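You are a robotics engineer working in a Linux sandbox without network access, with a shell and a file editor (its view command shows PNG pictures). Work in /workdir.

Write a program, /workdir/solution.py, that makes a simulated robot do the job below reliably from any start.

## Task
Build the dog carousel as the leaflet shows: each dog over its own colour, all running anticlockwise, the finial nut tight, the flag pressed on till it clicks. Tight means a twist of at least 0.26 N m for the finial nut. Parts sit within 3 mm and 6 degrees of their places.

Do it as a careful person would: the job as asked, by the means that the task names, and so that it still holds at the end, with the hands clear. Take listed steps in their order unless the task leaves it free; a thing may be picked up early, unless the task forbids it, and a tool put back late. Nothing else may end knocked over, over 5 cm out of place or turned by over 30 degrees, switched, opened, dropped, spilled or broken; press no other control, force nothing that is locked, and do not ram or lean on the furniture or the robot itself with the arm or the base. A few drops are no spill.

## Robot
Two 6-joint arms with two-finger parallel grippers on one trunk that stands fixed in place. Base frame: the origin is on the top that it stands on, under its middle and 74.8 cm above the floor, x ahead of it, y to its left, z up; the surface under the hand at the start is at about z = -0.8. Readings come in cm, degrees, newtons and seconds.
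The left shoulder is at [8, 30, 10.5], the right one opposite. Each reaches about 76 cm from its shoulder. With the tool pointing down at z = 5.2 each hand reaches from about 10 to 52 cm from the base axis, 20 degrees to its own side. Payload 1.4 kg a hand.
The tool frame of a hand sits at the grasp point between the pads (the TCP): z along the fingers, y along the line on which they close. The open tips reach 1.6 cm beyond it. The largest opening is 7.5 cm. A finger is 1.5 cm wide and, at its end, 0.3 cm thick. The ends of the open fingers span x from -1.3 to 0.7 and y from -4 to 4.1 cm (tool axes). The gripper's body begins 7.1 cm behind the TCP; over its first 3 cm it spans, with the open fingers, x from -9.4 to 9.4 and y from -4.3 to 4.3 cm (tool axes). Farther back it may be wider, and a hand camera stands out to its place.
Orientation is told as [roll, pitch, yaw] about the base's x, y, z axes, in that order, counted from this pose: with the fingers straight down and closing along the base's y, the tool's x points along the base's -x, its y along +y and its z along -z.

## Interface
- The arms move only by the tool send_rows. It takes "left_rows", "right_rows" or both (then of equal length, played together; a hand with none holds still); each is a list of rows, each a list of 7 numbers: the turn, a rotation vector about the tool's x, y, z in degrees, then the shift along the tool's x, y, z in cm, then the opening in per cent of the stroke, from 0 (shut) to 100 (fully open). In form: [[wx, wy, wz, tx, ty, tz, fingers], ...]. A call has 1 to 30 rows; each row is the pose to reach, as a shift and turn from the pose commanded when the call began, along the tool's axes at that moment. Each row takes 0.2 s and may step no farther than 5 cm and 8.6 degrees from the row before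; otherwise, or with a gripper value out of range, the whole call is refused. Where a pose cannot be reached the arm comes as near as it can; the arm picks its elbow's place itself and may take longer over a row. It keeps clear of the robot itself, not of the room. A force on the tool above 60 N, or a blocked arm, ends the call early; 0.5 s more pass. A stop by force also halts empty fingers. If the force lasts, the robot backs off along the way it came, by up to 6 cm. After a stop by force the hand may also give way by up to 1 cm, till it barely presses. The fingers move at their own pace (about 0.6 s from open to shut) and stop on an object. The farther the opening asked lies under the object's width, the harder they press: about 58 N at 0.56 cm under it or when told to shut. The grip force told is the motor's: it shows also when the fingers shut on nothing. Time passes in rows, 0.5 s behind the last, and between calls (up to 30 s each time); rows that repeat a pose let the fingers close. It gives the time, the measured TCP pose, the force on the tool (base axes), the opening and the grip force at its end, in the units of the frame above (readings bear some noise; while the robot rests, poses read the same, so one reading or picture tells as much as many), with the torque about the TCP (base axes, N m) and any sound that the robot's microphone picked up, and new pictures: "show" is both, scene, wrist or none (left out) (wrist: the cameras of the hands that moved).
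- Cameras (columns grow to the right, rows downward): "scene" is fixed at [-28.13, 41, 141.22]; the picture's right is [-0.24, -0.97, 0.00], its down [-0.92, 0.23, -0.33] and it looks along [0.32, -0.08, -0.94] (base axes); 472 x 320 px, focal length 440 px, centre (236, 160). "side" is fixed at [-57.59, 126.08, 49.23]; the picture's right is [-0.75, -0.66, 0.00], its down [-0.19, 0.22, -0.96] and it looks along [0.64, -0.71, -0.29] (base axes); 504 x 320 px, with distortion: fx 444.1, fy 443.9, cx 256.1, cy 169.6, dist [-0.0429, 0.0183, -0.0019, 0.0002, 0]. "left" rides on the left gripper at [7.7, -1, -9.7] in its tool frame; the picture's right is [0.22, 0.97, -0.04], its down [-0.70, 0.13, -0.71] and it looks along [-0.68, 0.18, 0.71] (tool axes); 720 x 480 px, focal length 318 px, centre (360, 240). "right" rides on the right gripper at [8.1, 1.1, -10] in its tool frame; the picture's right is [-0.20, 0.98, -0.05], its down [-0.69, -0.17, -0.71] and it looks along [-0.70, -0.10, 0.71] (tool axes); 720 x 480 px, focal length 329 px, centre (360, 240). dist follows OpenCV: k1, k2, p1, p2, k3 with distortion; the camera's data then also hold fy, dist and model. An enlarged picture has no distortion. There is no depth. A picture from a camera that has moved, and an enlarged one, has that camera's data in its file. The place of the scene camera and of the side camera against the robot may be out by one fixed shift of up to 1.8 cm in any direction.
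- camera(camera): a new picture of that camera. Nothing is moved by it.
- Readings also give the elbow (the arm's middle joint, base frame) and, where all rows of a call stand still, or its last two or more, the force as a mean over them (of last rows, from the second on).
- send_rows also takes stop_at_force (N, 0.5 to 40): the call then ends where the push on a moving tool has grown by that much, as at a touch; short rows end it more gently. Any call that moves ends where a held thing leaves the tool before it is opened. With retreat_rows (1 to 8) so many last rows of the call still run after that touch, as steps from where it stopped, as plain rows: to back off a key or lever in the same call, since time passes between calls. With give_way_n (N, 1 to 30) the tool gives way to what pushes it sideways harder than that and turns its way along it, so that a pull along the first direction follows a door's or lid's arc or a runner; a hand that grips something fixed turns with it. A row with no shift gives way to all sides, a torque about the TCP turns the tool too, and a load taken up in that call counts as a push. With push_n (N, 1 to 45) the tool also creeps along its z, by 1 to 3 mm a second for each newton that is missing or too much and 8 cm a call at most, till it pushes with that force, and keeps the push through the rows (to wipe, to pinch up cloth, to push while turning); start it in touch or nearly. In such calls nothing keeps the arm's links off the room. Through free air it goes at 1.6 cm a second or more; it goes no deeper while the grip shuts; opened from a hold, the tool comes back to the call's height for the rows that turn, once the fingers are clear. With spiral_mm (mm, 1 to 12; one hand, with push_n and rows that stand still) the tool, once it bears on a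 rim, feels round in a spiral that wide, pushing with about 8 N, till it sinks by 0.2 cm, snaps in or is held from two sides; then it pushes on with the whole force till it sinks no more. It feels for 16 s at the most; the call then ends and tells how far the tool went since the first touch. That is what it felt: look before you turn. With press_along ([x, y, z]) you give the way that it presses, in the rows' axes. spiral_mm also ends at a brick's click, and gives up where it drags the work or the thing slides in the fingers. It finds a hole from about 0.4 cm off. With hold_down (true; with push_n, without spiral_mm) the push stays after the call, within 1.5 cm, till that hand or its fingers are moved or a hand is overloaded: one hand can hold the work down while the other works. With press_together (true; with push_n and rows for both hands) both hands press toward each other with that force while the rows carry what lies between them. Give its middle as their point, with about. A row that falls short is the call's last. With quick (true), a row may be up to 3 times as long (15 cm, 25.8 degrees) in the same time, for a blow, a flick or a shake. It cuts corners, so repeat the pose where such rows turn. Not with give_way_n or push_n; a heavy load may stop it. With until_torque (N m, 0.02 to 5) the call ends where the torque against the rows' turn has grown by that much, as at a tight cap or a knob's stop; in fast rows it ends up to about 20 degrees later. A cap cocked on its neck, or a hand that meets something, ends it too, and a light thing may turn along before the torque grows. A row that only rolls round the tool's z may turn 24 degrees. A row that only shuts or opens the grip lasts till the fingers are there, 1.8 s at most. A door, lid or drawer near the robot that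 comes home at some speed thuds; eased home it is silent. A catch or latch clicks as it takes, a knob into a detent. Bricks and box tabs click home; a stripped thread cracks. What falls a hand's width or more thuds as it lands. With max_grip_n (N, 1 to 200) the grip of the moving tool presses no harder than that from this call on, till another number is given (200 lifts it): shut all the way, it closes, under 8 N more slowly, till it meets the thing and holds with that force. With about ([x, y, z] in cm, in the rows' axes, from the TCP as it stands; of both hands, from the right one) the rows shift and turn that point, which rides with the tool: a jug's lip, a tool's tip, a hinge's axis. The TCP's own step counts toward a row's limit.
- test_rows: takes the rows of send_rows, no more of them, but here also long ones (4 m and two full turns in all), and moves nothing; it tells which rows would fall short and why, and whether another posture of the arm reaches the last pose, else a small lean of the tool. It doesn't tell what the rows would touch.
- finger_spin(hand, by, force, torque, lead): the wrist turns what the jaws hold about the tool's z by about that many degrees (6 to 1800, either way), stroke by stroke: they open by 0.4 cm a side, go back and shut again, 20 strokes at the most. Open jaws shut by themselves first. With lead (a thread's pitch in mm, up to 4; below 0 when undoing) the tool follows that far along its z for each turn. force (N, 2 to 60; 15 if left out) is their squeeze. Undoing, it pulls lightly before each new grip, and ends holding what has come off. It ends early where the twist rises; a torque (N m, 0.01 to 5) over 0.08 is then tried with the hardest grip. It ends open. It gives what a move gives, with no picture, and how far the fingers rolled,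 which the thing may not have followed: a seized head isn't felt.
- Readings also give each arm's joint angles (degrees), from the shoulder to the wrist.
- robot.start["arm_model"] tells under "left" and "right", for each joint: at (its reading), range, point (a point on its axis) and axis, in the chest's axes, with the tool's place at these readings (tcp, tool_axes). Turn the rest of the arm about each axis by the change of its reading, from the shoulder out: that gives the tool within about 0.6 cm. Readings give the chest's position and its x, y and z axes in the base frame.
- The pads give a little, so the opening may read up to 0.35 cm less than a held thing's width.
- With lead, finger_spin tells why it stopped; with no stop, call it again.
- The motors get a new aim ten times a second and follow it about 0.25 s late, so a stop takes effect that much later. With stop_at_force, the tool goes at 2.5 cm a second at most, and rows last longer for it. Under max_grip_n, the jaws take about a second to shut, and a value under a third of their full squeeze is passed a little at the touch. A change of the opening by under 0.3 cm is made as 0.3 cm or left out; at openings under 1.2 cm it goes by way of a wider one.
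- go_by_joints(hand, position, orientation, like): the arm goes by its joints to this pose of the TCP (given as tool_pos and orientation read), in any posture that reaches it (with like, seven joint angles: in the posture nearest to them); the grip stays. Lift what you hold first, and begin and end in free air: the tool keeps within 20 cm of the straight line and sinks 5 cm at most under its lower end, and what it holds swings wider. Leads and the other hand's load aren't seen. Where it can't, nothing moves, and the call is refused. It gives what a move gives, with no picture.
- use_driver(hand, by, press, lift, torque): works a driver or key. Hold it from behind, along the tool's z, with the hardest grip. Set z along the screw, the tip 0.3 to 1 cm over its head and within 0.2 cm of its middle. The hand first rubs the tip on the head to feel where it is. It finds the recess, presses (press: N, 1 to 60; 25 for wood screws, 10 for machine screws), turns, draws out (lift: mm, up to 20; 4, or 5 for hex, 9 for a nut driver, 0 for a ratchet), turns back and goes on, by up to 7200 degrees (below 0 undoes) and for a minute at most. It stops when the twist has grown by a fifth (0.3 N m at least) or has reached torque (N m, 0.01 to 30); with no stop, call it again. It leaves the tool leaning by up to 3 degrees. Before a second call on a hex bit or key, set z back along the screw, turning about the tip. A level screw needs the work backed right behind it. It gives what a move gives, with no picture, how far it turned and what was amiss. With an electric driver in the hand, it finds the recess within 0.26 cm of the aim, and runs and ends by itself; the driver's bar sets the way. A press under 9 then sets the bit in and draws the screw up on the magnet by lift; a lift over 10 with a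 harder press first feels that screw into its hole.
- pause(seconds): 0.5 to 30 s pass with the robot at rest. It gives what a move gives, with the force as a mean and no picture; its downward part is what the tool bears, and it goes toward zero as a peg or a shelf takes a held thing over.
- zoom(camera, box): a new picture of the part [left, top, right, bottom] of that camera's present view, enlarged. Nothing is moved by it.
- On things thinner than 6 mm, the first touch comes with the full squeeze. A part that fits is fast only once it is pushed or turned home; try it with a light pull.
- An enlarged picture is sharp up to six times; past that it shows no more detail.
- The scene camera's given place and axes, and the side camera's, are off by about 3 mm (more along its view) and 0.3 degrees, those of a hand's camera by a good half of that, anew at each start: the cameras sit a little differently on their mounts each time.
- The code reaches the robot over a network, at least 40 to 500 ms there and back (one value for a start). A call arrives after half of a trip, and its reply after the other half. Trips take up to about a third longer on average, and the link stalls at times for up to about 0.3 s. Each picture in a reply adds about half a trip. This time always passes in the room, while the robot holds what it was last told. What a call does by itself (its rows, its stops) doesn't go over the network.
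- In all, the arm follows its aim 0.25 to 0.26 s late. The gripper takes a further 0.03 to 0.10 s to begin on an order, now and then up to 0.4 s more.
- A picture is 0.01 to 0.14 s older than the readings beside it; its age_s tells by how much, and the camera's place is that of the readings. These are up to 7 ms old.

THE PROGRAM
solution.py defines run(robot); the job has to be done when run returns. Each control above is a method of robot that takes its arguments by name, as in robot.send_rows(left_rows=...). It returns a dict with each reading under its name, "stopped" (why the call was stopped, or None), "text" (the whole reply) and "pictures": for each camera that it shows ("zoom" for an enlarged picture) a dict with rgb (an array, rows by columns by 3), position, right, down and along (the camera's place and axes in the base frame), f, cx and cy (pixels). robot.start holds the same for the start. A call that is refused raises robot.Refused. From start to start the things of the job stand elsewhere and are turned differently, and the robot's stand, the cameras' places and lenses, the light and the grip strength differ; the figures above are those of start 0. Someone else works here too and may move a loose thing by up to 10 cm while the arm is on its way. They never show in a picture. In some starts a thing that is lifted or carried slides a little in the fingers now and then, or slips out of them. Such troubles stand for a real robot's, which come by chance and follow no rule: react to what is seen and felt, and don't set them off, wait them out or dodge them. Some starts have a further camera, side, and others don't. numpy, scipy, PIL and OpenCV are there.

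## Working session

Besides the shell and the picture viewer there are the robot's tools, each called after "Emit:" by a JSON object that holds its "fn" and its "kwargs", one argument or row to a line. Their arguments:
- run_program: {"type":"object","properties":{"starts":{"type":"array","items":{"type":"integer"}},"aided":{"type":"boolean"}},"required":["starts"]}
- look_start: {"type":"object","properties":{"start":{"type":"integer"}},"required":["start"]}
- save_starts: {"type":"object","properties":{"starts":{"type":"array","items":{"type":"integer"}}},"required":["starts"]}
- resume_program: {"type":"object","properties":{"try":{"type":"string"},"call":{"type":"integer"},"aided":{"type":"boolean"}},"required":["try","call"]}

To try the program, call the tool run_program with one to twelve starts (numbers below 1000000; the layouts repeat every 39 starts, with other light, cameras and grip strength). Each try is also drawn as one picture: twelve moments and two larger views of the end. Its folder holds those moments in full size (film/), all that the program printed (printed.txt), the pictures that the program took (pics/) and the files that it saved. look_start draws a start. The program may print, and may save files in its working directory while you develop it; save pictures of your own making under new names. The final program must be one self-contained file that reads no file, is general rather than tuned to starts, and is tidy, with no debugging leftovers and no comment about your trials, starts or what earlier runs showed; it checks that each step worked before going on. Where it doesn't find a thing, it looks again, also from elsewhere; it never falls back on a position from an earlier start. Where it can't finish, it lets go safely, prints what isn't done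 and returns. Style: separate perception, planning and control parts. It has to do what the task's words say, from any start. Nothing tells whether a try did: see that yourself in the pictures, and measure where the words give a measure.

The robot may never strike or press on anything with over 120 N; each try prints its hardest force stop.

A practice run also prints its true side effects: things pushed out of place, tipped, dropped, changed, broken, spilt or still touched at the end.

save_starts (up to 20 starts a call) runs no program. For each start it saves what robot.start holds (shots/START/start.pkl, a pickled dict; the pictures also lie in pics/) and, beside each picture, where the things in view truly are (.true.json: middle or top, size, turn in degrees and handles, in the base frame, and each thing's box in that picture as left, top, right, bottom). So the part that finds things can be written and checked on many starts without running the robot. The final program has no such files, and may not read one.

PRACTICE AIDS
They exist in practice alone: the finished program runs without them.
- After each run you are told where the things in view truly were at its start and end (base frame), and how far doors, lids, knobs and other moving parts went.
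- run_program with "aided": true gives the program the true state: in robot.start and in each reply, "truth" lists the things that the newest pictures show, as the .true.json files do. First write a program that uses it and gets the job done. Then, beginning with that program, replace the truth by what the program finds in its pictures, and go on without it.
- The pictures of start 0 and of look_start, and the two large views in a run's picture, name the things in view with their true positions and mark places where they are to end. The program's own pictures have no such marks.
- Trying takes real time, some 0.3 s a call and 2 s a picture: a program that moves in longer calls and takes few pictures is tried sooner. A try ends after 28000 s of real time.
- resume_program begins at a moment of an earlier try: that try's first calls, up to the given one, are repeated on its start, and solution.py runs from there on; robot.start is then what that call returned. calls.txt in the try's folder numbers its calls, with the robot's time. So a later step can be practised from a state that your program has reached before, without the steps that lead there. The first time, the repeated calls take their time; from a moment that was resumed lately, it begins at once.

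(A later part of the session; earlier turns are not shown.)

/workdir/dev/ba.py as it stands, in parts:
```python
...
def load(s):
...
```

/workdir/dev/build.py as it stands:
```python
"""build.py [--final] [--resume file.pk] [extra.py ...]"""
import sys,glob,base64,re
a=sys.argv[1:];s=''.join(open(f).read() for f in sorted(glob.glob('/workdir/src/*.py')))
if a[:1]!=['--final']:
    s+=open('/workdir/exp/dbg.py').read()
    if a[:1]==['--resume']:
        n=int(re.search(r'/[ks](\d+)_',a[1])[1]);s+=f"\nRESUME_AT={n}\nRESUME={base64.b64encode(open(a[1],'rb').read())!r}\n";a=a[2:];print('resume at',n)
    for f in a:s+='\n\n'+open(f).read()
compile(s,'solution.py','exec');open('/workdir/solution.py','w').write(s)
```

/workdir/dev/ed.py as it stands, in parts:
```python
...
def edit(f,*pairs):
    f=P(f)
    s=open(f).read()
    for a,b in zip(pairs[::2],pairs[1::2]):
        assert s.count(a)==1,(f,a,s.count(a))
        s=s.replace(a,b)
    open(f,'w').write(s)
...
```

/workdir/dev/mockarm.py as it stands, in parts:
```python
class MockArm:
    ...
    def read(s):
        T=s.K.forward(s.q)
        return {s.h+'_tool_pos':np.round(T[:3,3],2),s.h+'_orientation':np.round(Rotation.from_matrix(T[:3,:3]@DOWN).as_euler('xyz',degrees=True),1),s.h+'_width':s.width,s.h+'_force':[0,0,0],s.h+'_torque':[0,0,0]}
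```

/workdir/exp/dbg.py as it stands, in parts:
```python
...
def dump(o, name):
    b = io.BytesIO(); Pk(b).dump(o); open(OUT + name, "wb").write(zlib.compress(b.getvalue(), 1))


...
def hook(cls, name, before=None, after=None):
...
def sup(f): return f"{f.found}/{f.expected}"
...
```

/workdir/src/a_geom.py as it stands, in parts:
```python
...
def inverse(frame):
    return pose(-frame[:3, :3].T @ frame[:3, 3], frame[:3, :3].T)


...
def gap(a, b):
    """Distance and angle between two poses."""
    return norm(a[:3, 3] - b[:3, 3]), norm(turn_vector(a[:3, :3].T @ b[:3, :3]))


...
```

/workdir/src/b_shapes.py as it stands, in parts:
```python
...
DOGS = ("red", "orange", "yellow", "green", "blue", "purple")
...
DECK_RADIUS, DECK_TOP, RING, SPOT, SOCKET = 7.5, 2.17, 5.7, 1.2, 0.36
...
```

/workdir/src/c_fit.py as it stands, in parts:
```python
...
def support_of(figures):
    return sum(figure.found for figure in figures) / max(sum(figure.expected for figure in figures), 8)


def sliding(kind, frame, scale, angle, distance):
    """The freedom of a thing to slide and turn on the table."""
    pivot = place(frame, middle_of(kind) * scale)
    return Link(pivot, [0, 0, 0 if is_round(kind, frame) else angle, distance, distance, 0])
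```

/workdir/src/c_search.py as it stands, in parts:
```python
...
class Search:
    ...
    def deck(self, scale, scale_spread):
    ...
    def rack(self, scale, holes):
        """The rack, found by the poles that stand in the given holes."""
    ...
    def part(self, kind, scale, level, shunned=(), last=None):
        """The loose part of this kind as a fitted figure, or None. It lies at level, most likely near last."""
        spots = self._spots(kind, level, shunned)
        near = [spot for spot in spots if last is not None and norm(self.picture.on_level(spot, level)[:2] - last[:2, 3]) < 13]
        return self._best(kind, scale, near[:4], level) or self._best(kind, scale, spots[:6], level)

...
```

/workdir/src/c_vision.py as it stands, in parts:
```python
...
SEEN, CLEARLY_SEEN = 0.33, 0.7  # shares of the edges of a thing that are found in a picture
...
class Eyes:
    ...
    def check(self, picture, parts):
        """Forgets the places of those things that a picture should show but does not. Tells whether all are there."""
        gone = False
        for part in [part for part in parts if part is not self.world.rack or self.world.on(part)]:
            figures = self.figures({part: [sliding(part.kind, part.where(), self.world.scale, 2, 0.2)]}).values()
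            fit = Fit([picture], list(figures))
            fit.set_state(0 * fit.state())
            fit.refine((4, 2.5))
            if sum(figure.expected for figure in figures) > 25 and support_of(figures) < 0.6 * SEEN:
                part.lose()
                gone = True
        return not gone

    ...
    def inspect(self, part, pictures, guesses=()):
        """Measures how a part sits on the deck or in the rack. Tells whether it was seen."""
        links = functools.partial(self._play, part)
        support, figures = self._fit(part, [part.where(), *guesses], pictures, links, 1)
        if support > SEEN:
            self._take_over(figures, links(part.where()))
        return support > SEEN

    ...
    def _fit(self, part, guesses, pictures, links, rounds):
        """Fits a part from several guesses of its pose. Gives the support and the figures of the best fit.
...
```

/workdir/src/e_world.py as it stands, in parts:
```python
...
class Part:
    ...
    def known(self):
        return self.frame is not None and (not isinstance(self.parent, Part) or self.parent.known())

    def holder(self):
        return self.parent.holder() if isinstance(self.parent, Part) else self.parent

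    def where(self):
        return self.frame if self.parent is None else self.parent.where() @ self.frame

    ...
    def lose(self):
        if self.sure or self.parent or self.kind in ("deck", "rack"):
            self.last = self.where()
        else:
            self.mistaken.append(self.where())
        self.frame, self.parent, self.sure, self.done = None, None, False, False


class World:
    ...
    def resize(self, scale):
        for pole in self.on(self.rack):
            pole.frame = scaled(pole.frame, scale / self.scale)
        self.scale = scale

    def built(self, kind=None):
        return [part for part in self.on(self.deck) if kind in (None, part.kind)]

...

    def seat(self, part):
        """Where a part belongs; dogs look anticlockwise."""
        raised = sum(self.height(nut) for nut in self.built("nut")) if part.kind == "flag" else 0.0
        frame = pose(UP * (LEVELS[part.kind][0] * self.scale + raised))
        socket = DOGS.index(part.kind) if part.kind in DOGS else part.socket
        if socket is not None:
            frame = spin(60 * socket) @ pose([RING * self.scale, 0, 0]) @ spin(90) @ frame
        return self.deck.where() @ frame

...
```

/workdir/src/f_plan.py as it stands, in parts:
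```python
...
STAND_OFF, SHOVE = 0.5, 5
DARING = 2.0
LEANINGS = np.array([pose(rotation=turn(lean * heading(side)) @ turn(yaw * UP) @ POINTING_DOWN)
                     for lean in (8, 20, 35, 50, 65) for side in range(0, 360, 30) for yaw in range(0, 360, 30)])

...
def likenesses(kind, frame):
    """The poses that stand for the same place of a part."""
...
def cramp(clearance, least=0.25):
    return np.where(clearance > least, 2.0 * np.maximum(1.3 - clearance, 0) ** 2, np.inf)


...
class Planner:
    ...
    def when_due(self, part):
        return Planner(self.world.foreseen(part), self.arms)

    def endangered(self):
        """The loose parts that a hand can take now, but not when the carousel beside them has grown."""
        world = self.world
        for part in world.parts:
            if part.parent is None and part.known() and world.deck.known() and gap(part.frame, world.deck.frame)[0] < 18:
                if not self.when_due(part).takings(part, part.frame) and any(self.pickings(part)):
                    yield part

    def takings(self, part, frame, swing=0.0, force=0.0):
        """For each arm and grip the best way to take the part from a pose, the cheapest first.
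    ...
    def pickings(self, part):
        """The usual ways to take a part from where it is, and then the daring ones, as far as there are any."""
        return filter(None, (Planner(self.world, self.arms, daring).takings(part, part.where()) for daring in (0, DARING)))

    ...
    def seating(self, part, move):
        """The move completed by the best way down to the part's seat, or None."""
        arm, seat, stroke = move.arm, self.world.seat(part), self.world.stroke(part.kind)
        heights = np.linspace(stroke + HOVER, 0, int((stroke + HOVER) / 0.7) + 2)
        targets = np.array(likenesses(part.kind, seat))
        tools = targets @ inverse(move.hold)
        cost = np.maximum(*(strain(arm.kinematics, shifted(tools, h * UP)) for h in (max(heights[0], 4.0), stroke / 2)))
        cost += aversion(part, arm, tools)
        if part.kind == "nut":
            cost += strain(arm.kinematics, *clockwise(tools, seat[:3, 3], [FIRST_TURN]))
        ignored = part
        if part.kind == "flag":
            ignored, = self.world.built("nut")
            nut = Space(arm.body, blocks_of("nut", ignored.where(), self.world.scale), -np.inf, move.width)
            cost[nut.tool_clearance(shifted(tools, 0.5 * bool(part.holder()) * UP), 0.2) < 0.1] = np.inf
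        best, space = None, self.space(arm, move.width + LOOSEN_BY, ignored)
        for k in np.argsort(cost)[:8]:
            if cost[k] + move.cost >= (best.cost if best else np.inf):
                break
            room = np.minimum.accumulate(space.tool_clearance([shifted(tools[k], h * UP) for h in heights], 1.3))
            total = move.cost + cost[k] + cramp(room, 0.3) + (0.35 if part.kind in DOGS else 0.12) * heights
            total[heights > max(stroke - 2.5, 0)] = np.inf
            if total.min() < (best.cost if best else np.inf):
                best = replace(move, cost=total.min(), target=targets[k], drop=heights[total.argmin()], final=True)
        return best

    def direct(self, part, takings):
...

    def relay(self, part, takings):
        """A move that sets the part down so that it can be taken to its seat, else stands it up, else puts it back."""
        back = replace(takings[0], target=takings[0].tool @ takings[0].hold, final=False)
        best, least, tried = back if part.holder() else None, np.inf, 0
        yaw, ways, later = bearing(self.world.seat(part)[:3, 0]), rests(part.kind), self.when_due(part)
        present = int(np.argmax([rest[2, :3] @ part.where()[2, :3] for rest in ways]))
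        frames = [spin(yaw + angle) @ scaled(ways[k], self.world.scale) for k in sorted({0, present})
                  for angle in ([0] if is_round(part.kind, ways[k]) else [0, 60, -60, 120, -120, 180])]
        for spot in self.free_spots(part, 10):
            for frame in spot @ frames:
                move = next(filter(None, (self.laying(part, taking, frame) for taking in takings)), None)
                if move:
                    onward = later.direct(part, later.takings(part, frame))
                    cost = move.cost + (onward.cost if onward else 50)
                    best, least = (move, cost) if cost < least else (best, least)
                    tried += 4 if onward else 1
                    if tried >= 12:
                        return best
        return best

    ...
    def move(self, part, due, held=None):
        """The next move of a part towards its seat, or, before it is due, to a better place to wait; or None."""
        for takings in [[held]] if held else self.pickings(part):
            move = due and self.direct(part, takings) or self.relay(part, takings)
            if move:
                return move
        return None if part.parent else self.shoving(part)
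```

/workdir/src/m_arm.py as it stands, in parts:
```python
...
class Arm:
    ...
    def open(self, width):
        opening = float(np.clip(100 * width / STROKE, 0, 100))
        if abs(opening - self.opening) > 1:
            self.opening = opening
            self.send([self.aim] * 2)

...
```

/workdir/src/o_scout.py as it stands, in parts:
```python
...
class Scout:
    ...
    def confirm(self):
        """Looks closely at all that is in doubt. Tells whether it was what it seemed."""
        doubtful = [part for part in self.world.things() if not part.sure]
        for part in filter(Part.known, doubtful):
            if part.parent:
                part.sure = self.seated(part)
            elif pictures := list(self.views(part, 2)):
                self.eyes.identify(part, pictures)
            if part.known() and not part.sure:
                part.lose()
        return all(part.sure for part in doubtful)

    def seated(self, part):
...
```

View /workdir/v/a.png

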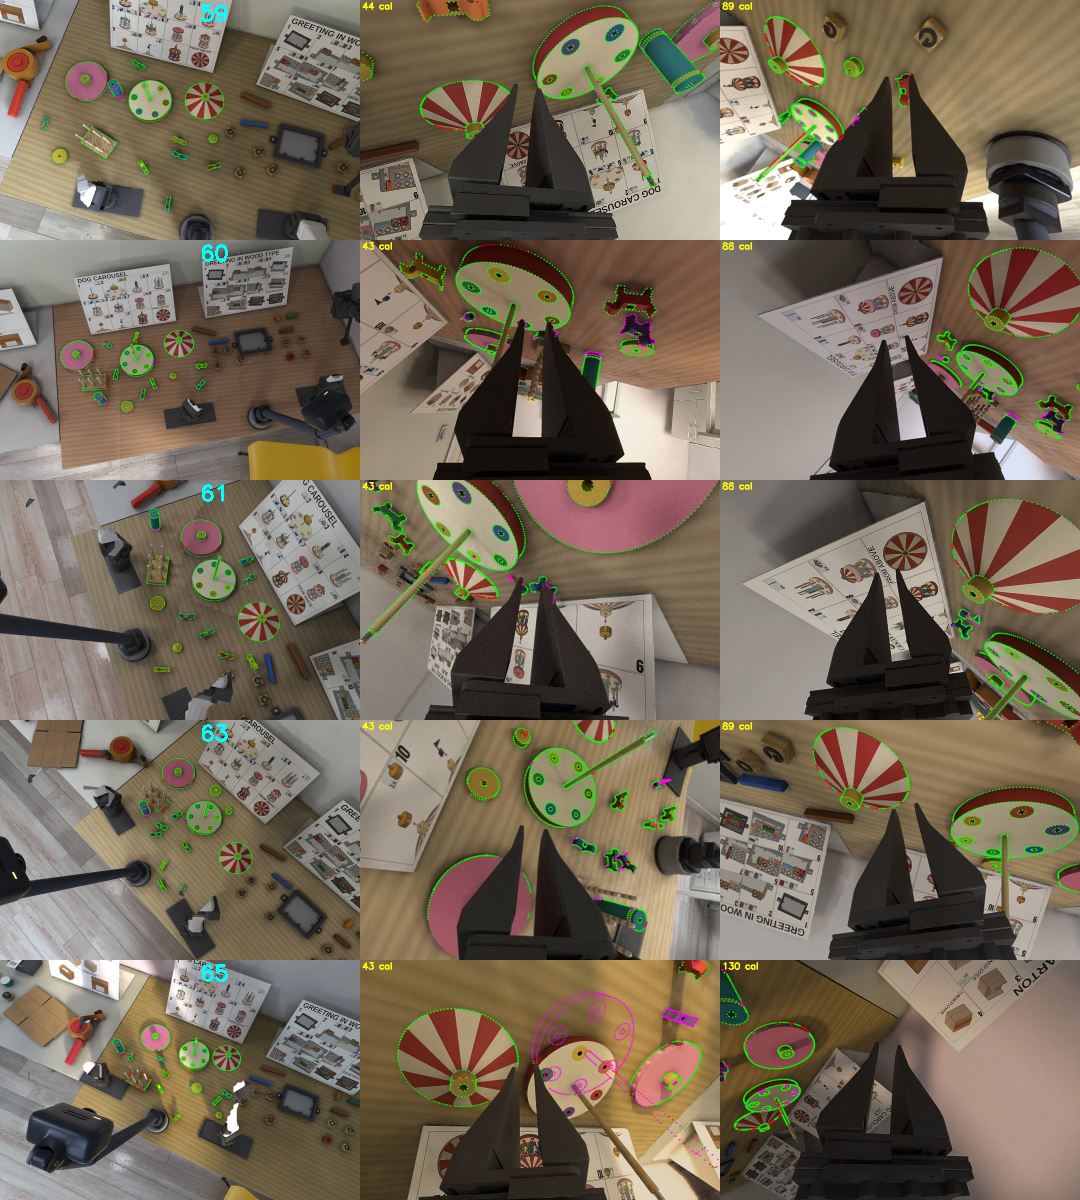

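```bash
cd /workdir && python3 - <<'E'
import cv2,glob,numpy as np,pickle,os
o=[]
for n in sorted(int(x) for x in os.listdir('shots')):
    try: a=pickle.load(open(f'shots/{n}/start.pkl','rb'))['pictures']['scene']['rgb'][...,::-1]
    except Exception as e: continue
    r=cv2.resize(np.ascontiguousarray(a),(190,130),interpolation=cv2.INTER_AREA);cv2.putText(r,str(n),(2,14),0,.5,(255,255,0),2);o.append(r)
while len(o)%8:o.append(o[0]*0)
cv2.imwrite('v/a.png',np.vstack([np.hstack(o[j:j+8]) for j in range(0,len(o),8)]))
E
sed -n 68,140p exp/dbg.py | cut -c1-190
```

```text
LAST = {}
hook("Fit", "refine", after=lambda s, m, r, *a: LAST.update(fit=s))


def shot(tag):
    fit = LAST["fit"]
    for k, p in enumerate(fit.pictures[:3]):
        cv2.imwrite(f"{OUT}o{TAP.n:04d}_{tag}_{k}.jpg", overlay(p, fit.figures, f"{TAP.n} {tag}"), [1, 88])


def sup(f): return f"{f.found}/{f.expected}"
def at(F): return f"{F[:3, 3]}y{bearing(F[:3, 0]):.0f}" + (f"t{angle_between(F[:3, 2], UP):.1f}" if F[2, 2] < .99999 else "")
def snap(tag): return lambda s, *a, **k: dump((BUILDER, a, k), f"s{TAP.n:04d}_{tag}.pk")
def mv(m): return "None" if m is None else f"{m.arm.name} w{m.width:.1f} lean{angle_between(m.tool[:3, 2], -UP):.0f} q{m.arm.kinematics.joints(m.tool).round()} drop{m.drop:.1f} c{m.cost:.1f}


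def _lay(s, m, r, p, hidden):
    say("layout", r, f"scale {s.world.scale:.3f}", "missing", [q.kind for q in s.world.all() if q.frame is None], "deck", at(s.world.deck.where()) if r else "")
    cv2.imwrite(f"{OUT}o{TAP.n:04d}_layout.jpg", overlay(p, list(s.figures({None: []}).values())))
hook("Eyes", "lay_out", after=_lay)
def _cal(s, m, r, c):
    F = LAST["fit"].figures; say("look", c.arm.name, r, sum(f.found for f in F), f"{support_of(F):.2f}", c.arm.joints.round(), c.state[:12], f"{100 * c.state[12]:.2f}%"); shot("cal")
hook("Eyes", "calibrate", after=_cal)
def _fit(s, m, r, part, guesses, ps, *a):
    F = r[1]; who = sys._getframe(2).f_code.co_name; own = [F[p] for p in [part] + s.world.on(part)]
    msg = f"  {who} {part.kind} {r[0]:.2f} n{sum(f.expected for f in own)} g{len(guesses)} p{len(ps)} d{twist(F[part].now(), moved(part.where(), ps[0].links if who == 'measure' else []))}"
    if who == "measure": msg += f" deck {sup(F[s.world.deck])}{twist(F[s.world.deck].now(), s.world.deck.frame)[2:5]}" + (f" pole {sup(F[s.world.carrier(part.kind)])}" if part.kind in DOGS +
    if who == "inspect" and part.parent is s.world.deck: msg += f" seat{twist(F[part].now(), s.world.seat(part))[[2, 5]]}"
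    elif ps[0].links: msg += f" hand{ps[0].links[0].value()[3:6]}"
    say(msg); LAST["fit"] = Fit(ps, list(F.values())); shot(who.strip("_")[:3] + "_" + part.kind)
hook("Eyes", "_fit", after=_fit)
hook("Builder", "aim", snap("aim"))
hook("Builder", "sight", snap("sight"))
def _adv(s, part, due):
    say("== ADVANCE", part.kind + " EARLY" * (not due), "held" if part.holder() else part.parent.kind if part.parent else ""); dump(s, f"k{TAP.n:04d}_{part.kind}.pk")
    if G.get("STOP") and STOP(s, part): raise KeyboardInterrupt
hook("Builder", "advance", _adv)
hook("Builder", "choose", lambda s, part, move: say("plan", part.kind, at(part.where()), mv(move)))
hook("Part", "lose", lambda s: say("!! LOSE", s.kind, sys._getframe(2).f_code.co_name, "sure" if s.sure else ""))
hook("Eyes", "find", lambda s, search: [p for p in s.world.all() if p.frame is None], lambda s, m, r, search: say("  find", *[f"{p.kind} {at(p.where()) if p.known() else None}" for p in m]))
hook("Arm", "press", after=lambda s, m, r, tools, forces, *a, **k: say(f"  press {np.ravel(forces)[-1]:.0f} F{s.force} T{s.torque} err{twist(s.where(), tools[-1])[2:]}", r or ""))
hook("Space", "way_out", after=lambda s, m, r, q, *a: len(r) and say("  out", twist(s.kinematics.forward(r[-1]), s.kinematics.forward(q))[3:], s.clearance(np.vstack([q, r]), 1.5)[[0, -1]]))
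hook("Arm", "shut", after=lambda s, m, r, *a: say("  shut", s.width, s.reply.get(s.name + "_grip_force")))
hook("Arm", "lower", lambda s, *a, **k: TAP.n, lambda s, m, r, *a, **k: say(f"  lower {TAP.n - m} calls, short {r:.2f} F{s.force}"))
hook("Mover", "watcher", after=lambda s, m, r, arm, point, *a, **k: say("  watcher", r and (r.joints.round(), (r.where() @ r.lens)[:3, 3] - point)))
hook("Builder", "trim", lambda s: (say("== ADVANCE trim"), dump(s, f"k{TAP.n:04d}_trim.pk")))
hook("Scout", "audit", after=lambda s, m, r, dogs: say("  audit", *[f"{d.kind} {s.world.skew(d):.1f}" for d in dogs]))
hook("Builder", "recover", lambda s, part: isinstance(sys.exc_info()[1], Trouble) or say("!! TROUBLE EXC", traceback.format_exc()))
hook("Trouble", "__init__", lambda s, *a: say("!! TROUBLE", *a))
hook("Arm", "line", lambda s, tool, *a, **k: LAST.update(line=tool), lambda *a, **k: LAST.update(line=None))
def _send(s, m, r, aims, **k):
    T = LAST.get("line")
    print(TAP.n, s.name[0], len(aims), "at", s.where()[:3, 3], "trail", twist(s.aim, s.reading)[3:], "err", twist(s.where(), T) if T is not None else "", "F", s.force, "T", s.torque, "w", s.
hook("Arm", "send", after=_send)
hook("Builder", "__init__", lambda s, robot: G.update(BUILDER=s))

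plain_run = run


def go_on(B):
    try:
        for end in ("ceiling", "flag", None)[sum(bool(p.parent) for p in B.world.all("ceiling", "flag")):]: B.assemble(end); B.trim()
    except Trouble as t: print("Giving up", t)
    B.retire(); print(B.undone())


def run(robot):
    global TAP, BUILDER
    TAP = Tap(robot, G.get("RESUME_AT", 0))
    import faulthandler, resource; faulthandler.enable(TAP.f)
    try:
        if "RESUME" in G:
            BUILDER = undump(base64.b64decode(RESUME)); G.get("resumed", go_on)(BUILDER)
```

View /workdir/v/a.png

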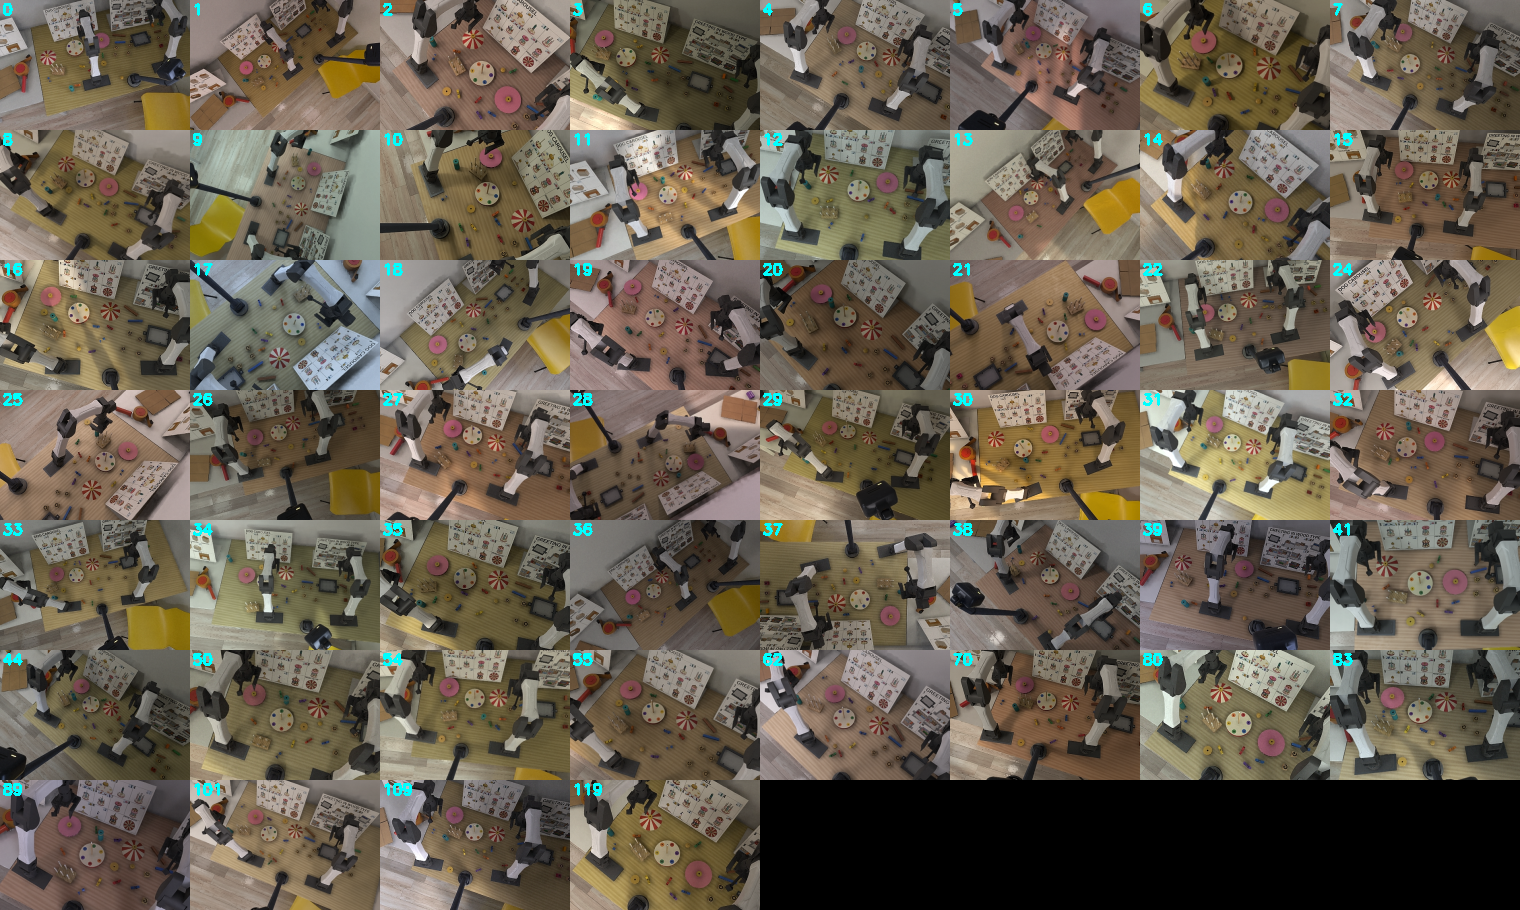

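```bash
cd /workdir && cp -r src /tmp/src_046 && python3 - <<'E'
exec(open('dev/ed.py').read())
edit('f_plan.py',
'DARING = 2.0\n','DARING = 2.0\nGENTLE_DROP, DETOUR = 2.7, 1.2  # a dog that falls farther may throw its pole out; the cost of taking it anew\n',
'''            total = move.cost + cost[k] + cramp(room, 0.3) + (0.35 if part.kind in DOGS else 0.12) * heights
''','''            total = move.cost + cost[k] + cramp(room, 0.3) + falls
''',
'''        targets = np.array(likenesses(part.kind, seat))
        tools = targets @ inverse(move.hold)
''','''        falls = 0.35 * heights + np.maximum(heights - GENTLE_DROP, 0) ** 2 if part.kind in DOGS else 0.12 * heights
        targets = np.array(likenesses(part.kind, seat))
        tools = targets @ inverse(move.hold)
''',
'''    def relay(self, part, takings):
        """A move that sets the part down so that it can be taken to its seat, else stands it up, else puts it back."""
        back = replace(takings[0], target=takings[0].tool @ takings[0].hold, final=False)
        best, least, tried = back if part.holder() else None, np.inf, 0
''','''    def relay(self, part, takings, rival=None):
        """A move that sets the part down so that it can be taken to its seat, else stands it up, else puts it back.

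        A rival that goes straight to the seat is kept unless the detour is clearly better.
        """
        back = replace(takings[0], target=takings[0].tool @ takings[0].hold, final=False) if part.holder() else None
        best, least, tried = rival or back, rival.cost - DETOUR if rival else np.inf, 0
''',
'''            move = due and self.direct(part, takings) or self.relay(part, takings)
''','''            move = self.direct(part, takings) if due else None
            if move is None or part.kind in DOGS and move.drop > GENTLE_DROP + 0.3:
                move = self.relay(part, takings, move)
''',
'''        """The loose parts that a hand can take now, but not when the carousel beside them has grown."""
''','''        """The loose parts that a hand can take now, and that lie on the deck or get out of reach as the carousel grows."""
''',
'''            if part.parent is None and part.known() and world.deck.known() and gap(part.frame, world.deck.frame)[0] < 18:
                if not self.when_due(part).takings(part, part.frame) and any(self.pickings(part)):
''','''            if part.parent is None and part.known() and world.deck.known() and gap(part.frame, world.deck.frame)[0] < 18:
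                in_the_way = gap(part.frame, world.deck.frame)[0] < DECK_RADIUS
                if (in_the_way or not self.when_due(part).takings(part, part.frame)) and any(self.pickings(part)):
''')
edit('e_world.py','''    def seat(self, part):
''','''    def riders(self, pin):
        """What sits on a pole or on the nut."""
        return [part for part in self.built() if pin is not self.deck and self.carrier(part.kind) is pin]

    def seat(self, part):
''')
edit('o_scout.py','''            if part.known() and not part.sure:
                part.lose()
''','''            if part.known() and not part.sure:
                for thing in self.world.riders(part) + [part]:
                    thing.lose()
''')
edit('c_fit.py','''def sliding(kind''','''def absent(figures):
    """Whether much of the figures should have been seen, and hardly anything was."""
    return sum(figure.expected for figure in figures) > 25 and support_of(figures) < 0.2


def sliding(kind''')
edit('c_vision.py','''            if sum(figure.expected for figure in figures) > 25 and support_of(figures) < 0.6 * SEEN:
''','''            if absent(figures):
''',
'''        """Measures how a part sits on the deck or in the rack. Tells whether it was seen."""
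        links = functools.partial(self._play, part)
        support, figures = self._fit(part, [part.where(), *guesses], pictures, links, 1)
''','''        """Measures how a part sits on the deck or in the rack. Tells whether it was seen, a dog with its pole."""
        links, carrier = functools.partial(self._play, part), self.world.carrier(part.kind)
        support, figures = self._fit(part, [part.where(), *guesses], pictures, links, 1)
        if part.kind in DOGS and absent([figures[carrier]]):
            carrier.sure = False
            return False
''')
edit('/workdir/exp/dbg.py','''    elif ps[0].links: msg''','''    if who == "inspect" and part.kind in DOGS: msg += f" pole {sup(F[s.world.carrier(part.kind)])}"
    elif ps[0].links and who != "inspect": msg''')
E
cat > exp/alb.py <<'E'
def _rev(s):
    dump((BUILDER, [(np.uint8(np.clip(p.rgb / p.palette.gain + .5, 0, 255))) for p in s.album]), "album_all.pk") if 0 else dump(BUILDER, "album.pk")
    raise KeyboardInterrupt
hook("Eyes", "review", _rev)
E
sed -n 1,44p exp/dbg.py | cut -c1-170; sed -n 140,160p exp/dbg.py | cut -c1-170; dev/lg runs/046_start63 'inspect red|ADVANCE red' | head; ls runs/046_start63 | grep ins_red | head -4
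```

```text
import sys, pickle, time, io, base64, zlib, traceback, os
np.set_printoptions(precision=2, suppress=True, linewidth=220)
G = globals()
OUT = G.get("OUT", "")


class Tap:
    def __init__(s, robot, n=0):
        s.r, s.n, s.start, s.Refused, s.log, s.t0, s.c0 = robot, n, robot.start, robot.Refused, [], time.time(), time.process_time()
        s.f = open(OUT + "log.txt", "w", 1); s.g = open(OUT + "moves.txt", "w", 1)

    def __getattr__(s, name):
        def call(**kw):
            r = getattr(s.r, name)(**kw); s.n += 1
            s.log.append((s.n, name, kw, {k: v for k, v in r.items() if k not in ("pictures", "scene", "left", "right", "side", "zoom")}))
            extra = [l for l in r["text"].split("\n") if l and not l.startswith(("left_", "right_", "chest", "time_s", "stops so far")) and "f, cx and cy" not in l and "j
            if extra and name not in ("camera", "zoom"): say("  >", name, " | ".join(extra)[:300])
            return r
        return call


def say(*a):
    print(f"[{TAP.n} {time.time() - TAP.t0:.0f}s c{time.process_time() - TAP.c0:.0f}]", *a, file=TAP.f)


class Pk(pickle.Pickler):
    def persistent_id(s, o):
        if isinstance(o, Tap): return "TAP"
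        if isinstance(o, type) and G.get(o.__name__) is o and o.__module__ == Tap.__module__: return o.__name__


class Up(pickle.Unpickler):
    def persistent_load(s, k): return G[k]


def dump(o, name):
    b = io.BytesIO(); Pk(b).dump(o); open(OUT + name, "wb").write(zlib.compress(b.getvalue(), 1))


def undump(b): return Up(io.BytesIO(zlib.decompress(b))).load()


        if "RESUME" in G:
            BUILDER = undump(base64.b64decode(RESUME)); G.get("resumed", go_on)(BUILDER)
        else:
            G.get("main", plain_run)(TAP)
    except KeyboardInterrupt: pass
    except Exception:
        say(traceback.format_exc()); print(traceback.format_exc()[-400:])
    finally:
        say("END"); dump(BUILDER, f"k{TAP.n:04d}_end.pk"); pickle.dump(TAP.log, open(OUT + "calls.pkl", "wb"))
        print(f"calls {TAP.n} wall {time.time() - TAP.t0:.0f} cpu {time.process_time() - TAP.c0:.0f} MB {resource.getrusage(resource.RUSAGE_SELF).ru_maxrss // 1024}")
774 == ADVANCE red 
823 inspect red .30 n126 g1 p2 d[-.94 1.39 -1.75 .01 .04 -.04] seat[-1.51 -.04]
823 == ADVANCE red deck
827 inspect red .03 n71 g1 p1 d[1.07 .48 .43 .02 -.07 -.07] seat[.66 -.07]
827 inspect red .05 n62 g28 p1 d[.07 -1.08 140.4 -.04 -.06 -.15] seat[140.64 -.15]
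830 inspect red .14 n56 g1 p1 d[-.99 2.14 1.69 .15 .08 .12] seat[1.92 .12]
830 inspect red .17 n51 g28 p1 d[-.27 1.87 38.41 .16 .04 .09] seat[38.65 .09]
833 inspect red .40 n58 g1 p1 d[-.96 1.66 -7.93 .09 .05 -.07] seat[-7.69 -.07]
908 inspect red .00 n107 g3 p3 d[-.43 -.61 -.66 -.03 .02 -.04] seat[-8.36 -.11]
908 inspect red .02 n110 g17 p3 d[-2.83 -2.61 -130.62 -.06 -.02 -.12] seat[-138.35 -.19]
o0823_ins_red_0.jpg
o0823_ins_red_1.jpg
o0827_ins_red_0.jpg
o0830_ins_red_0.jpg
```

```bash
cd /workdir && cat > exp/alb.py <<'E'
def _rev(s):
    for p in s.album: p.rgb = np.uint8(np.clip(p.rgb / p.palette.gain + .5, 0, 255))
    raise KeyboardInterrupt
hook("Eyes", "review", _rev)
E
rm -rf runs/043_*/o*.jpg; python3 dev/build.py exp/alb.py; wc -l solution.py
```

```text
3299 solution.py
```

Emit:
{"fn": "run_program", "kwargs": {
  "starts": [65,60,11,30,24,5],
  "aided": true
}}

```text
start 65: the program ran to its end; ended at 238 s after 138 calls; force stops 0; side effects: none; picture: runs/047_start65/film.png
truly, at the start (base frame, cm): carousel deck middle [35.3, -2.1, 8.6], turned 168.0 degrees; column foot middle [21.0, -9.6, 0.0], turned 111.0 degrees; carousel column middle [23.3, 30.9, 4.0], turned -59.0 degrees; carousel ceiling middle [36.5, 18.9, 1.0], turned -94.0 degrees; striped carousel roof middle [41.2, -16.5, 1.8], turned 16.0 degrees; carousel pole middle [11.5, 19.1, 5.5], turned 118.0 degrees; red card dog middle [21.2, 6.2, 0.9], turned 64.0 degrees; carousel pole middle [11.2, 15.6, 5.5], turned -99.0 degrees; orange card dog middle [5.0, -7.5, 0.9], turned -21.0 degrees; carousel pole middle [10.8, 12.0, 5.5], turned 20.0 degrees; yellow card dog middle [13.5, 4.8, 0.9], turned 58.0 degrees; green card dog middle [18.9, -20.2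, 0.9], turned 161.0 degrees; carousel pole middle [14.7, 15.3, 5.5], turned -141.0 degrees; blue card dog middle [23.9, -22.9, 0.9], turned 77.0 degrees; carousel pole middle [14.4, 11.7, 5.5], turned -67.0 degrees; purple card dog middle [26.9, 11.0, 0.9], turned 94.0 degrees
truly, at the end (base frame, cm): carousel deck middle [41.5, 3.7, 8.6], turned 175.0 degrees; column foot middle [21.0, -9.6, 0.0], turned 111.0 degrees; carousel column middle [23.3, 30.9, 4.0], turned -59.0 degrees; carousel ceiling middle [36.5, 18.9, 1.0], turned -94.0 degrees; striped carousel roof middle [41.2, -16.5, 1.8], turned 16.0 degrees; carousel pole middle [11.5, 19.1, 5.5], turned 118.0 degrees; red card dog middle [21.2, 6.2, 0.9], turned 64.0 degrees; carousel pole middle [11.2, 15.6, 5.5], turned -99.0 degrees; orange card dog middle [5.0, -7.5, 0.9], turned -21.0 degrees; carousel pole middle [10.8, 12.0, 5.5], turned 20.0 degrees; yellow card dog middle [13.5, 4.8, 0.9], turned 58.0 degrees; carousel pole middle [15.0, 18.8, 5.5], turned 98.0 degrees; green card dog middle [18.9, -20.2, 0.9], turned 161.0 degrees; carousel pole middle [14.7, 15.3, 5.5], turned -141.0 degrees; blue card dog middle [23.9, -22.9, 0.9], turned 77.0 degrees; carousel pole middle [14.4, 11.7, 5.5], turned -67.0 degrees
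calls 138 wall 213 cpu 25 MB 415

start 60: the program ran to its end; ended at 193 s after 92 calls; force stops 0; side effects: none; picture: runs/047_start60/film.png
truly, at the start (base frame, cm): carousel deck middle [35.1, 49.5, 9.4], turned -106.0 degrees; column foot middle [14.2, 56.4, 0.2], turned -157.0 degrees; carousel column middle [18.3, 66.7, 4.5], turned 65.0 degrees; carousel ceiling middle [42.4, 76.5, 1.3], turned -73.0 degrees; striped carousel roof middle [41.1, 28.8, 2.2], turned -125.0 degrees; carousel pole middle [26.1, 73.4, 6.1], turned 161.0 degrees; red card dog middle [22.4, 43.5, 1.2], turned 14.0 degrees; carousel pole middle [25.8, 69.6, 6.1], turned 39.0 degrees; orange card dog middle [27.5, 20.8, 1.2], turned 89.0 degrees; carousel pole middle [25.5, 65.8, 6.1], turned -40.0 degrees; yellow card dog middle [46.9, 48.3, 1.2], turned -26.0 degrees; carousel pole middle [29.9, 73.1, 6.1], turned 160.0 degrees; green card dog middle [29.5, 59.6, 1.2], turned 163.0 degrees; carousel pole middle [29.6, 69.3, 6.1], turned 122.0 degrees; blue card dog middle [18.5, 22.8, 1.2], turned -54.0 degrees; carousel pole middle [29.3, 65.5, 6.1], turned -82.0 degrees
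truly, at the end (base frame, cm): carousel deck middle [35.1, 49.5, 9.4], turned -106.0 degrees; column foot middle [14.2, 56.4, 0.2], turned -157.0 degrees; carousel column middle [18.3, 66.7, 4.5], turned 65.0 degrees; carousel ceiling middle [42.4, 76.5, 1.3], turned -73.0 degrees; striped carousel roof middle [41.1, 28.8, 2.2], turned -125.0 degrees; carousel pole middle [26.1, 73.4, 6.1], turned 161.0 degrees; red card dog middle [22.4, 43.5, 1.2], turned 14.0 degrees; carousel pole middle [25.8, 69.6, 6.1], turned 39.0 degrees; orange card dog middle [27.5, 20.8, 1.2], turned 89.0 degrees; carousel pole middle [25.5, 65.8, 6.1], turned -40.0 degrees; yellow card dog middle [46.9, 48.3, 1.2], turned -26.0 degrees; carousel pole middle [29.9, 73.1, 6.1], turned 160.0 degrees; green card dog middle [29.5, 59.6, 1.2], turned 163.0 degrees; carousel pole middle [29.6, 69.3, 6.1], turned 122.0 degrees; blue card dog middle [18.5, 22.8, 1.2], turned -54.0 degrees; carousel pole middle [29.3, 65.5, 6.1], turned -82.0 degrees
calls 92 wall 162 cpu 21 MB 380

start 11: the program ran to its end; ended at 171 s after 81 calls; force stops 0; side effects: none; picture: runs/047_start11/film.png
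truly, at the start (base frame, cm): carousel deck middle [30.2, 6.2, 8.7], turned -72.0 degrees; column foot middle [30.6, -7.5, 0.2], turned -102.0 degrees; carousel column middle [41.7, 7.0, 4.2], turned 145.0 degrees; carousel ceiling middle [40.1, 27.5, 1.2], turned -98.0 degrees; striped carousel roof middle [44.7, -12.7, 2.0], turned -80.0 degrees; carousel pole middle [12.4, 16.6, 5.7], turned 31.0 degrees; red card dog middle [23.3, -12.4, 1.1], turned 140.0 degrees; carousel pole middle [12.4, 13.1, 5.7], turned 89.0 degrees; orange card dog middle [24.0, 21.6, 1.1], turned 61.0 degrees; carousel pole middle [12.4, 9.5, 5.7], turned 119.0 degrees; yellow card dog middle [18.9, -4.3, 1.1], turned -1.0 degrees; carousel pole middle [16.0, 16.6, 5.7], turned -92.0 degrees; green card dog middle [45.2, 11.9, 1.1], turned 30.0 degrees; carousel pole middle [16.0, 13.1, 5.7], turned -20.0 degrees; blue card dog middle [25.4, -21.8, 1.1], turned -56.0 degrees; carousel pole middle [16.0, 9.6, 5.7], turned -73.0 degrees
truly, at the end (base frame, cm): carousel deck middle [30.2, 6.2, 8.7], turned -72.0 degrees; column foot middle [30.6, -7.5, 0.2], turned -102.0 degrees; carousel column middle [41.7, 7.0, 4.2], turned 145.0 degrees; carousel ceiling middle [40.1, 27.5, 1.2], turned -98.0 degrees; striped carousel roof middle [44.7, -12.7, 2.0], turned -80.0 degrees; carousel pole middle [12.4, 16.6, 5.7], turned 31.0 degrees; red card dog middle [23.3, -12.4, 1.1], turned 140.0 degrees; carousel pole middle [12.4, 13.1, 5.7], turned 89.0 degrees; orange card dog middle [24.0, 21.6, 1.1], turned 61.0 degrees; carousel pole middle [12.4, 9.5, 5.7], turned 119.0 degrees; yellow card dog middle [18.9, -4.3, 1.1], turned -1.0 degrees; carousel pole middle [16.0, 16.6,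 5.7], turned -92.0 degrees; green card dog middle [45.2, 11.9, 1.1], turned 30.0 degrees; carousel pole middle [16.0, 13.1, 5.7], turned -20.0 degrees; blue card dog middle [25.4, -21.8, 1.1], turned -56.0 degrees; carousel pole middle [16.0, 9.6, 5.7], turned -73.0 degrees
calls 81 wall 146 cpu 22 MB 384

start 30: the program ran to its end; ended at 159 s after 92 calls; force stops 0; side effects: none; picture: runs/047_start30/film.png
truly, at the start (base frame, cm): carousel deck middle [39.1, 21.8, 9.3], turned -104.0 degrees; column foot middle [15.9, 25.3, 0.4], turned -14.0 degrees; carousel column middle [28.6, 22.4, 4.6], turned -65.0 degrees; carousel ceiling middle [42.8, -2.7, 1.5], turned -117.0 degrees; striped carousel roof middle [54.6, 40.3, 2.4], turned 94.0 degrees; carousel pole middle [29.0, 43.8, 6.2], turned -31.0 degrees; red card dog middle [30.1, 6.6, 1.4], turned -105.0 degrees; carousel pole middle [30.4, 40.4, 6.2], turned -55.0 degrees; orange card dog middle [14.0, 1.6, 1.4], turned -91.0 degrees; carousel pole middle [31.8, 37.0, 6.2], turned 68.0 degrees; yellow card dog middle [52.6, 11.1, 1.4], turned -122.0 degrees; carousel pole middle [32.4, 45.2, 6.2], turned -160.0 degrees; green card dog middle [25.7, 13.6, 1.4], turned -123.0 degrees; carousel pole middle [33.8, 41.8, 6.2], turned 68.0 degrees; blue card dog middle [23.8, 27.2, 1.4], turned -126.0 degrees; carousel pole middle [35.2, 38.3, 6.2], turned -85.0 degrees
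truly, at the end (base frame, cm): carousel deck middle [39.1, 21.8, 9.3], turned -104.0 degrees; column foot middle [15.9, 25.3, 0.4], turned -14.0 degrees; carousel column middle [28.6, 22.4, 4.6], turned -65.0 degrees; carousel ceiling middle [42.8, -2.7, 1.5], turned -117.0 degrees; striped carousel roof middle [54.6, 40.3, 2.4], turned 94.0 degrees; carousel pole middle [29.0, 43.8, 6.2], turned -31.0 degrees; red card dog middle [30.1, 6.6, 1.4], turned -105.0 degrees; carousel pole middle [30.4, 40.4, 6.2], turned -55.0 degrees; orange card dog middle [14.0, 1.6, 1.4], turned -91.0 degrees; carousel pole middle [31.8, 37.0, 6.2], turned 68.0 degrees; yellow card dog middle [52.6, 11.1, 1.4], turned -122.0 degrees; carousel pole middle [32.4, 45.2, 6.2], turned -160.0 degrees; green card dog middle [25.7, 13.6, 1.4], turned -123.0 degrees; carousel pole middle [33.8, 41.8, 6.2], turned 68.0 degrees; blue card dog middle [23.8, 27.2, 1.4], turned -126.0 degrees; carousel pole middle [35.2, 38.3, 6.2], turned -85.0 degrees
calls 92 wall 146 cpu 21 MB 380

start 24: the program ran to its end; ended at 176 s after 93 calls; force stops 0; side effects: none; picture: runs/047_start24/film.png
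truly, at the start (base frame, cm): carousel deck middle [36.5, 5.0, 8.9], turned -67.0 degrees; column foot middle [48.7, 13.1, 0.0], turned 44.0 degrees; carousel column middle [17.2, 21.3, 4.2], turned -156.0 degrees; carousel ceiling middle [39.4, 29.3, 1.0], turned -74.0 degrees; striped carousel roof middle [37.7, -16.9, 1.9], turned 28.0 degrees; carousel pole middle [21.0, 26.5, 5.7], turned -79.0 degrees; red card dog middle [22.8, -1.6, 0.9], turned 88.0 degrees; carousel pole middle [22.0, 22.9, 5.7], turned -119.0 degrees; orange card dog middle [5.6, -9.7, 0.9], turned 84.0 degrees; carousel pole middle [22.9, 19.3, 5.7], turned -148.0 degrees; yellow card dog middle [10.4, -3.2, 0.9], turned 22.0 degrees; carousel pole middle [24.6, 27.4, 5.7], turned 27.0 degrees; green card dog middle [19.2, 11.4, 0.9], turned -59.0 degrees; carousel pole middle [25.6, 23.8, 5.7], turned -36.0 degrees; blue card dog middle [27.4, 12.4, 0.9], turned 180.0 degrees; carousel pole middle [26.5, 20.2, 5.7], turned -111.0 degrees
truly, at the end (base frame, cm): carousel deck middle [36.5, 5.0, 8.9], turned -67.0 degrees; column foot middle [48.7, 13.1, 0.0], turned 44.0 degrees; carousel column middle [17.2, 21.3, 4.2], turned -156.0 degrees; carousel ceiling middle [39.4, 29.3, 1.0], turned -74.0 degrees; striped carousel roof middle [37.7, -16.9, 1.9], turned 28.0 degrees; carousel pole middle [21.0, 26.5, 5.7], turned -79.0 degrees; red card dog middle [22.8, -1.6, 0.9], turned 88.0 degrees; carousel pole middle [22.0, 22.9, 5.7], turned -119.0 degrees; orange card dog middle [5.6, -9.7, 0.9], turned 84.0 degrees; carousel pole middle [22.9, 19.3, 5.7], turned -148.0 degrees; yellow card dog middle [10.4, -3.2, 0.9], turned 22.0 degrees; carousel pole middle [24.6, 27.4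, 5.7], turned 27.0 degrees; green card dog middle [19.2, 11.4, 0.9], turned -59.0 degrees; carousel pole middle [25.6, 23.8, 5.7], turned -36.0 degrees; blue card dog middle [27.4, 12.4, 0.9], turned 180.0 degrees; carousel pole middle [26.5, 20.2, 5.7], turned -111.0 degrees
calls 93 wall 157 cpu 20 MB 380

start 5: the program ran to its end; ended at 164 s after 94 calls; force stops 0; side effects: none; picture: runs/047_start5/film.png
truly, at the start (base frame, cm): carousel deck middle [32.9, 3.6, 8.5], turned -109.0 degrees; column foot middle [5.6, 15.7, -0.2], turned 30.0 degrees; carousel column middle [30.8, 18.4, 3.9], turned -37.0 degrees; carousel ceiling middle [44.2, 19.5, 0.9], turned -86.0 degrees; striped carousel roof middle [38.4, -12.9, 1.7], turned -111.0 degrees; red card dog middle [33.1, -22.2, 0.8], turned 173.0 degrees; orange card dog middle [9.2, -11.5, 0.8], turned -69.0 degrees; yellow card dog middle [22.7, 11.9, 0.8], turned 148.0 degrees; carousel pole middle [28.8, 27.1, 5.4], turned -169.0 degrees; green card dog middle [41.8, -4.1, 0.8], turned -50.0 degrees; carousel pole middle [26.9, 24.1, 5.4], turned 100.0 degrees; blue card dog middle [21.3, 2.7, 0.8], turned 62.0 degrees; carousel pole middle [24.9, 21.0, 5.4], turned -143.0 degrees; purple card dog middle [17.8, -7.5, 0.8], turned -132.0 degrees; finial nut middle [13.8, -1.4, 0.6], turned -5.0 degrees; carousel flag middle [33.9, 24.9, -0.1], turned -110.0 degrees
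truly, at the end (base frame, cm): carousel deck middle [32.9, 3.6, 8.5], turned -109.0 degrees; column foot middle [5.6, 15.7, -0.2], turned 30.0 degrees; carousel column middle [30.8, 18.4, 3.9], turned -37.0 degrees; carousel ceiling middle [44.2, 19.5, 0.9], turned -86.0 degrees; striped carousel roof middle [38.4, -12.9, 1.7], turned -111.0 degrees; carousel pole middle [25.8, 29.1, 5.4], turned -142.0 degrees; red card dog middle [33.1, -22.2, 0.8], turned 173.0 degrees; carousel pole middle [23.8, 26.0, 5.4], turned -146.0 degrees; orange card dog middle [9.2, -11.5, 0.8], turned -69.0 degrees; carousel pole middle [21.8, 23.0, 5.4], turned -17.0 degrees; yellow card dog middle [22.7, 11.9, 0.8], turned 148.0 degrees; carousel pole middle [28.8, 27.1, 5.4], turned -169.0 degrees; green card dog middle [41.8, -4.1, 0.8], turned -50.0 degrees; carousel pole middle [26.9, 24.1, 5.4], turned 100.0 degrees; blue card dog middle [21.3, 2.7, 0.8], turned 62.0 degrees; carousel pole middle [24.9, 21.0, 5.4], turned -143.0 degrees
calls 94 wall 146 cpu 21 MB 380
```

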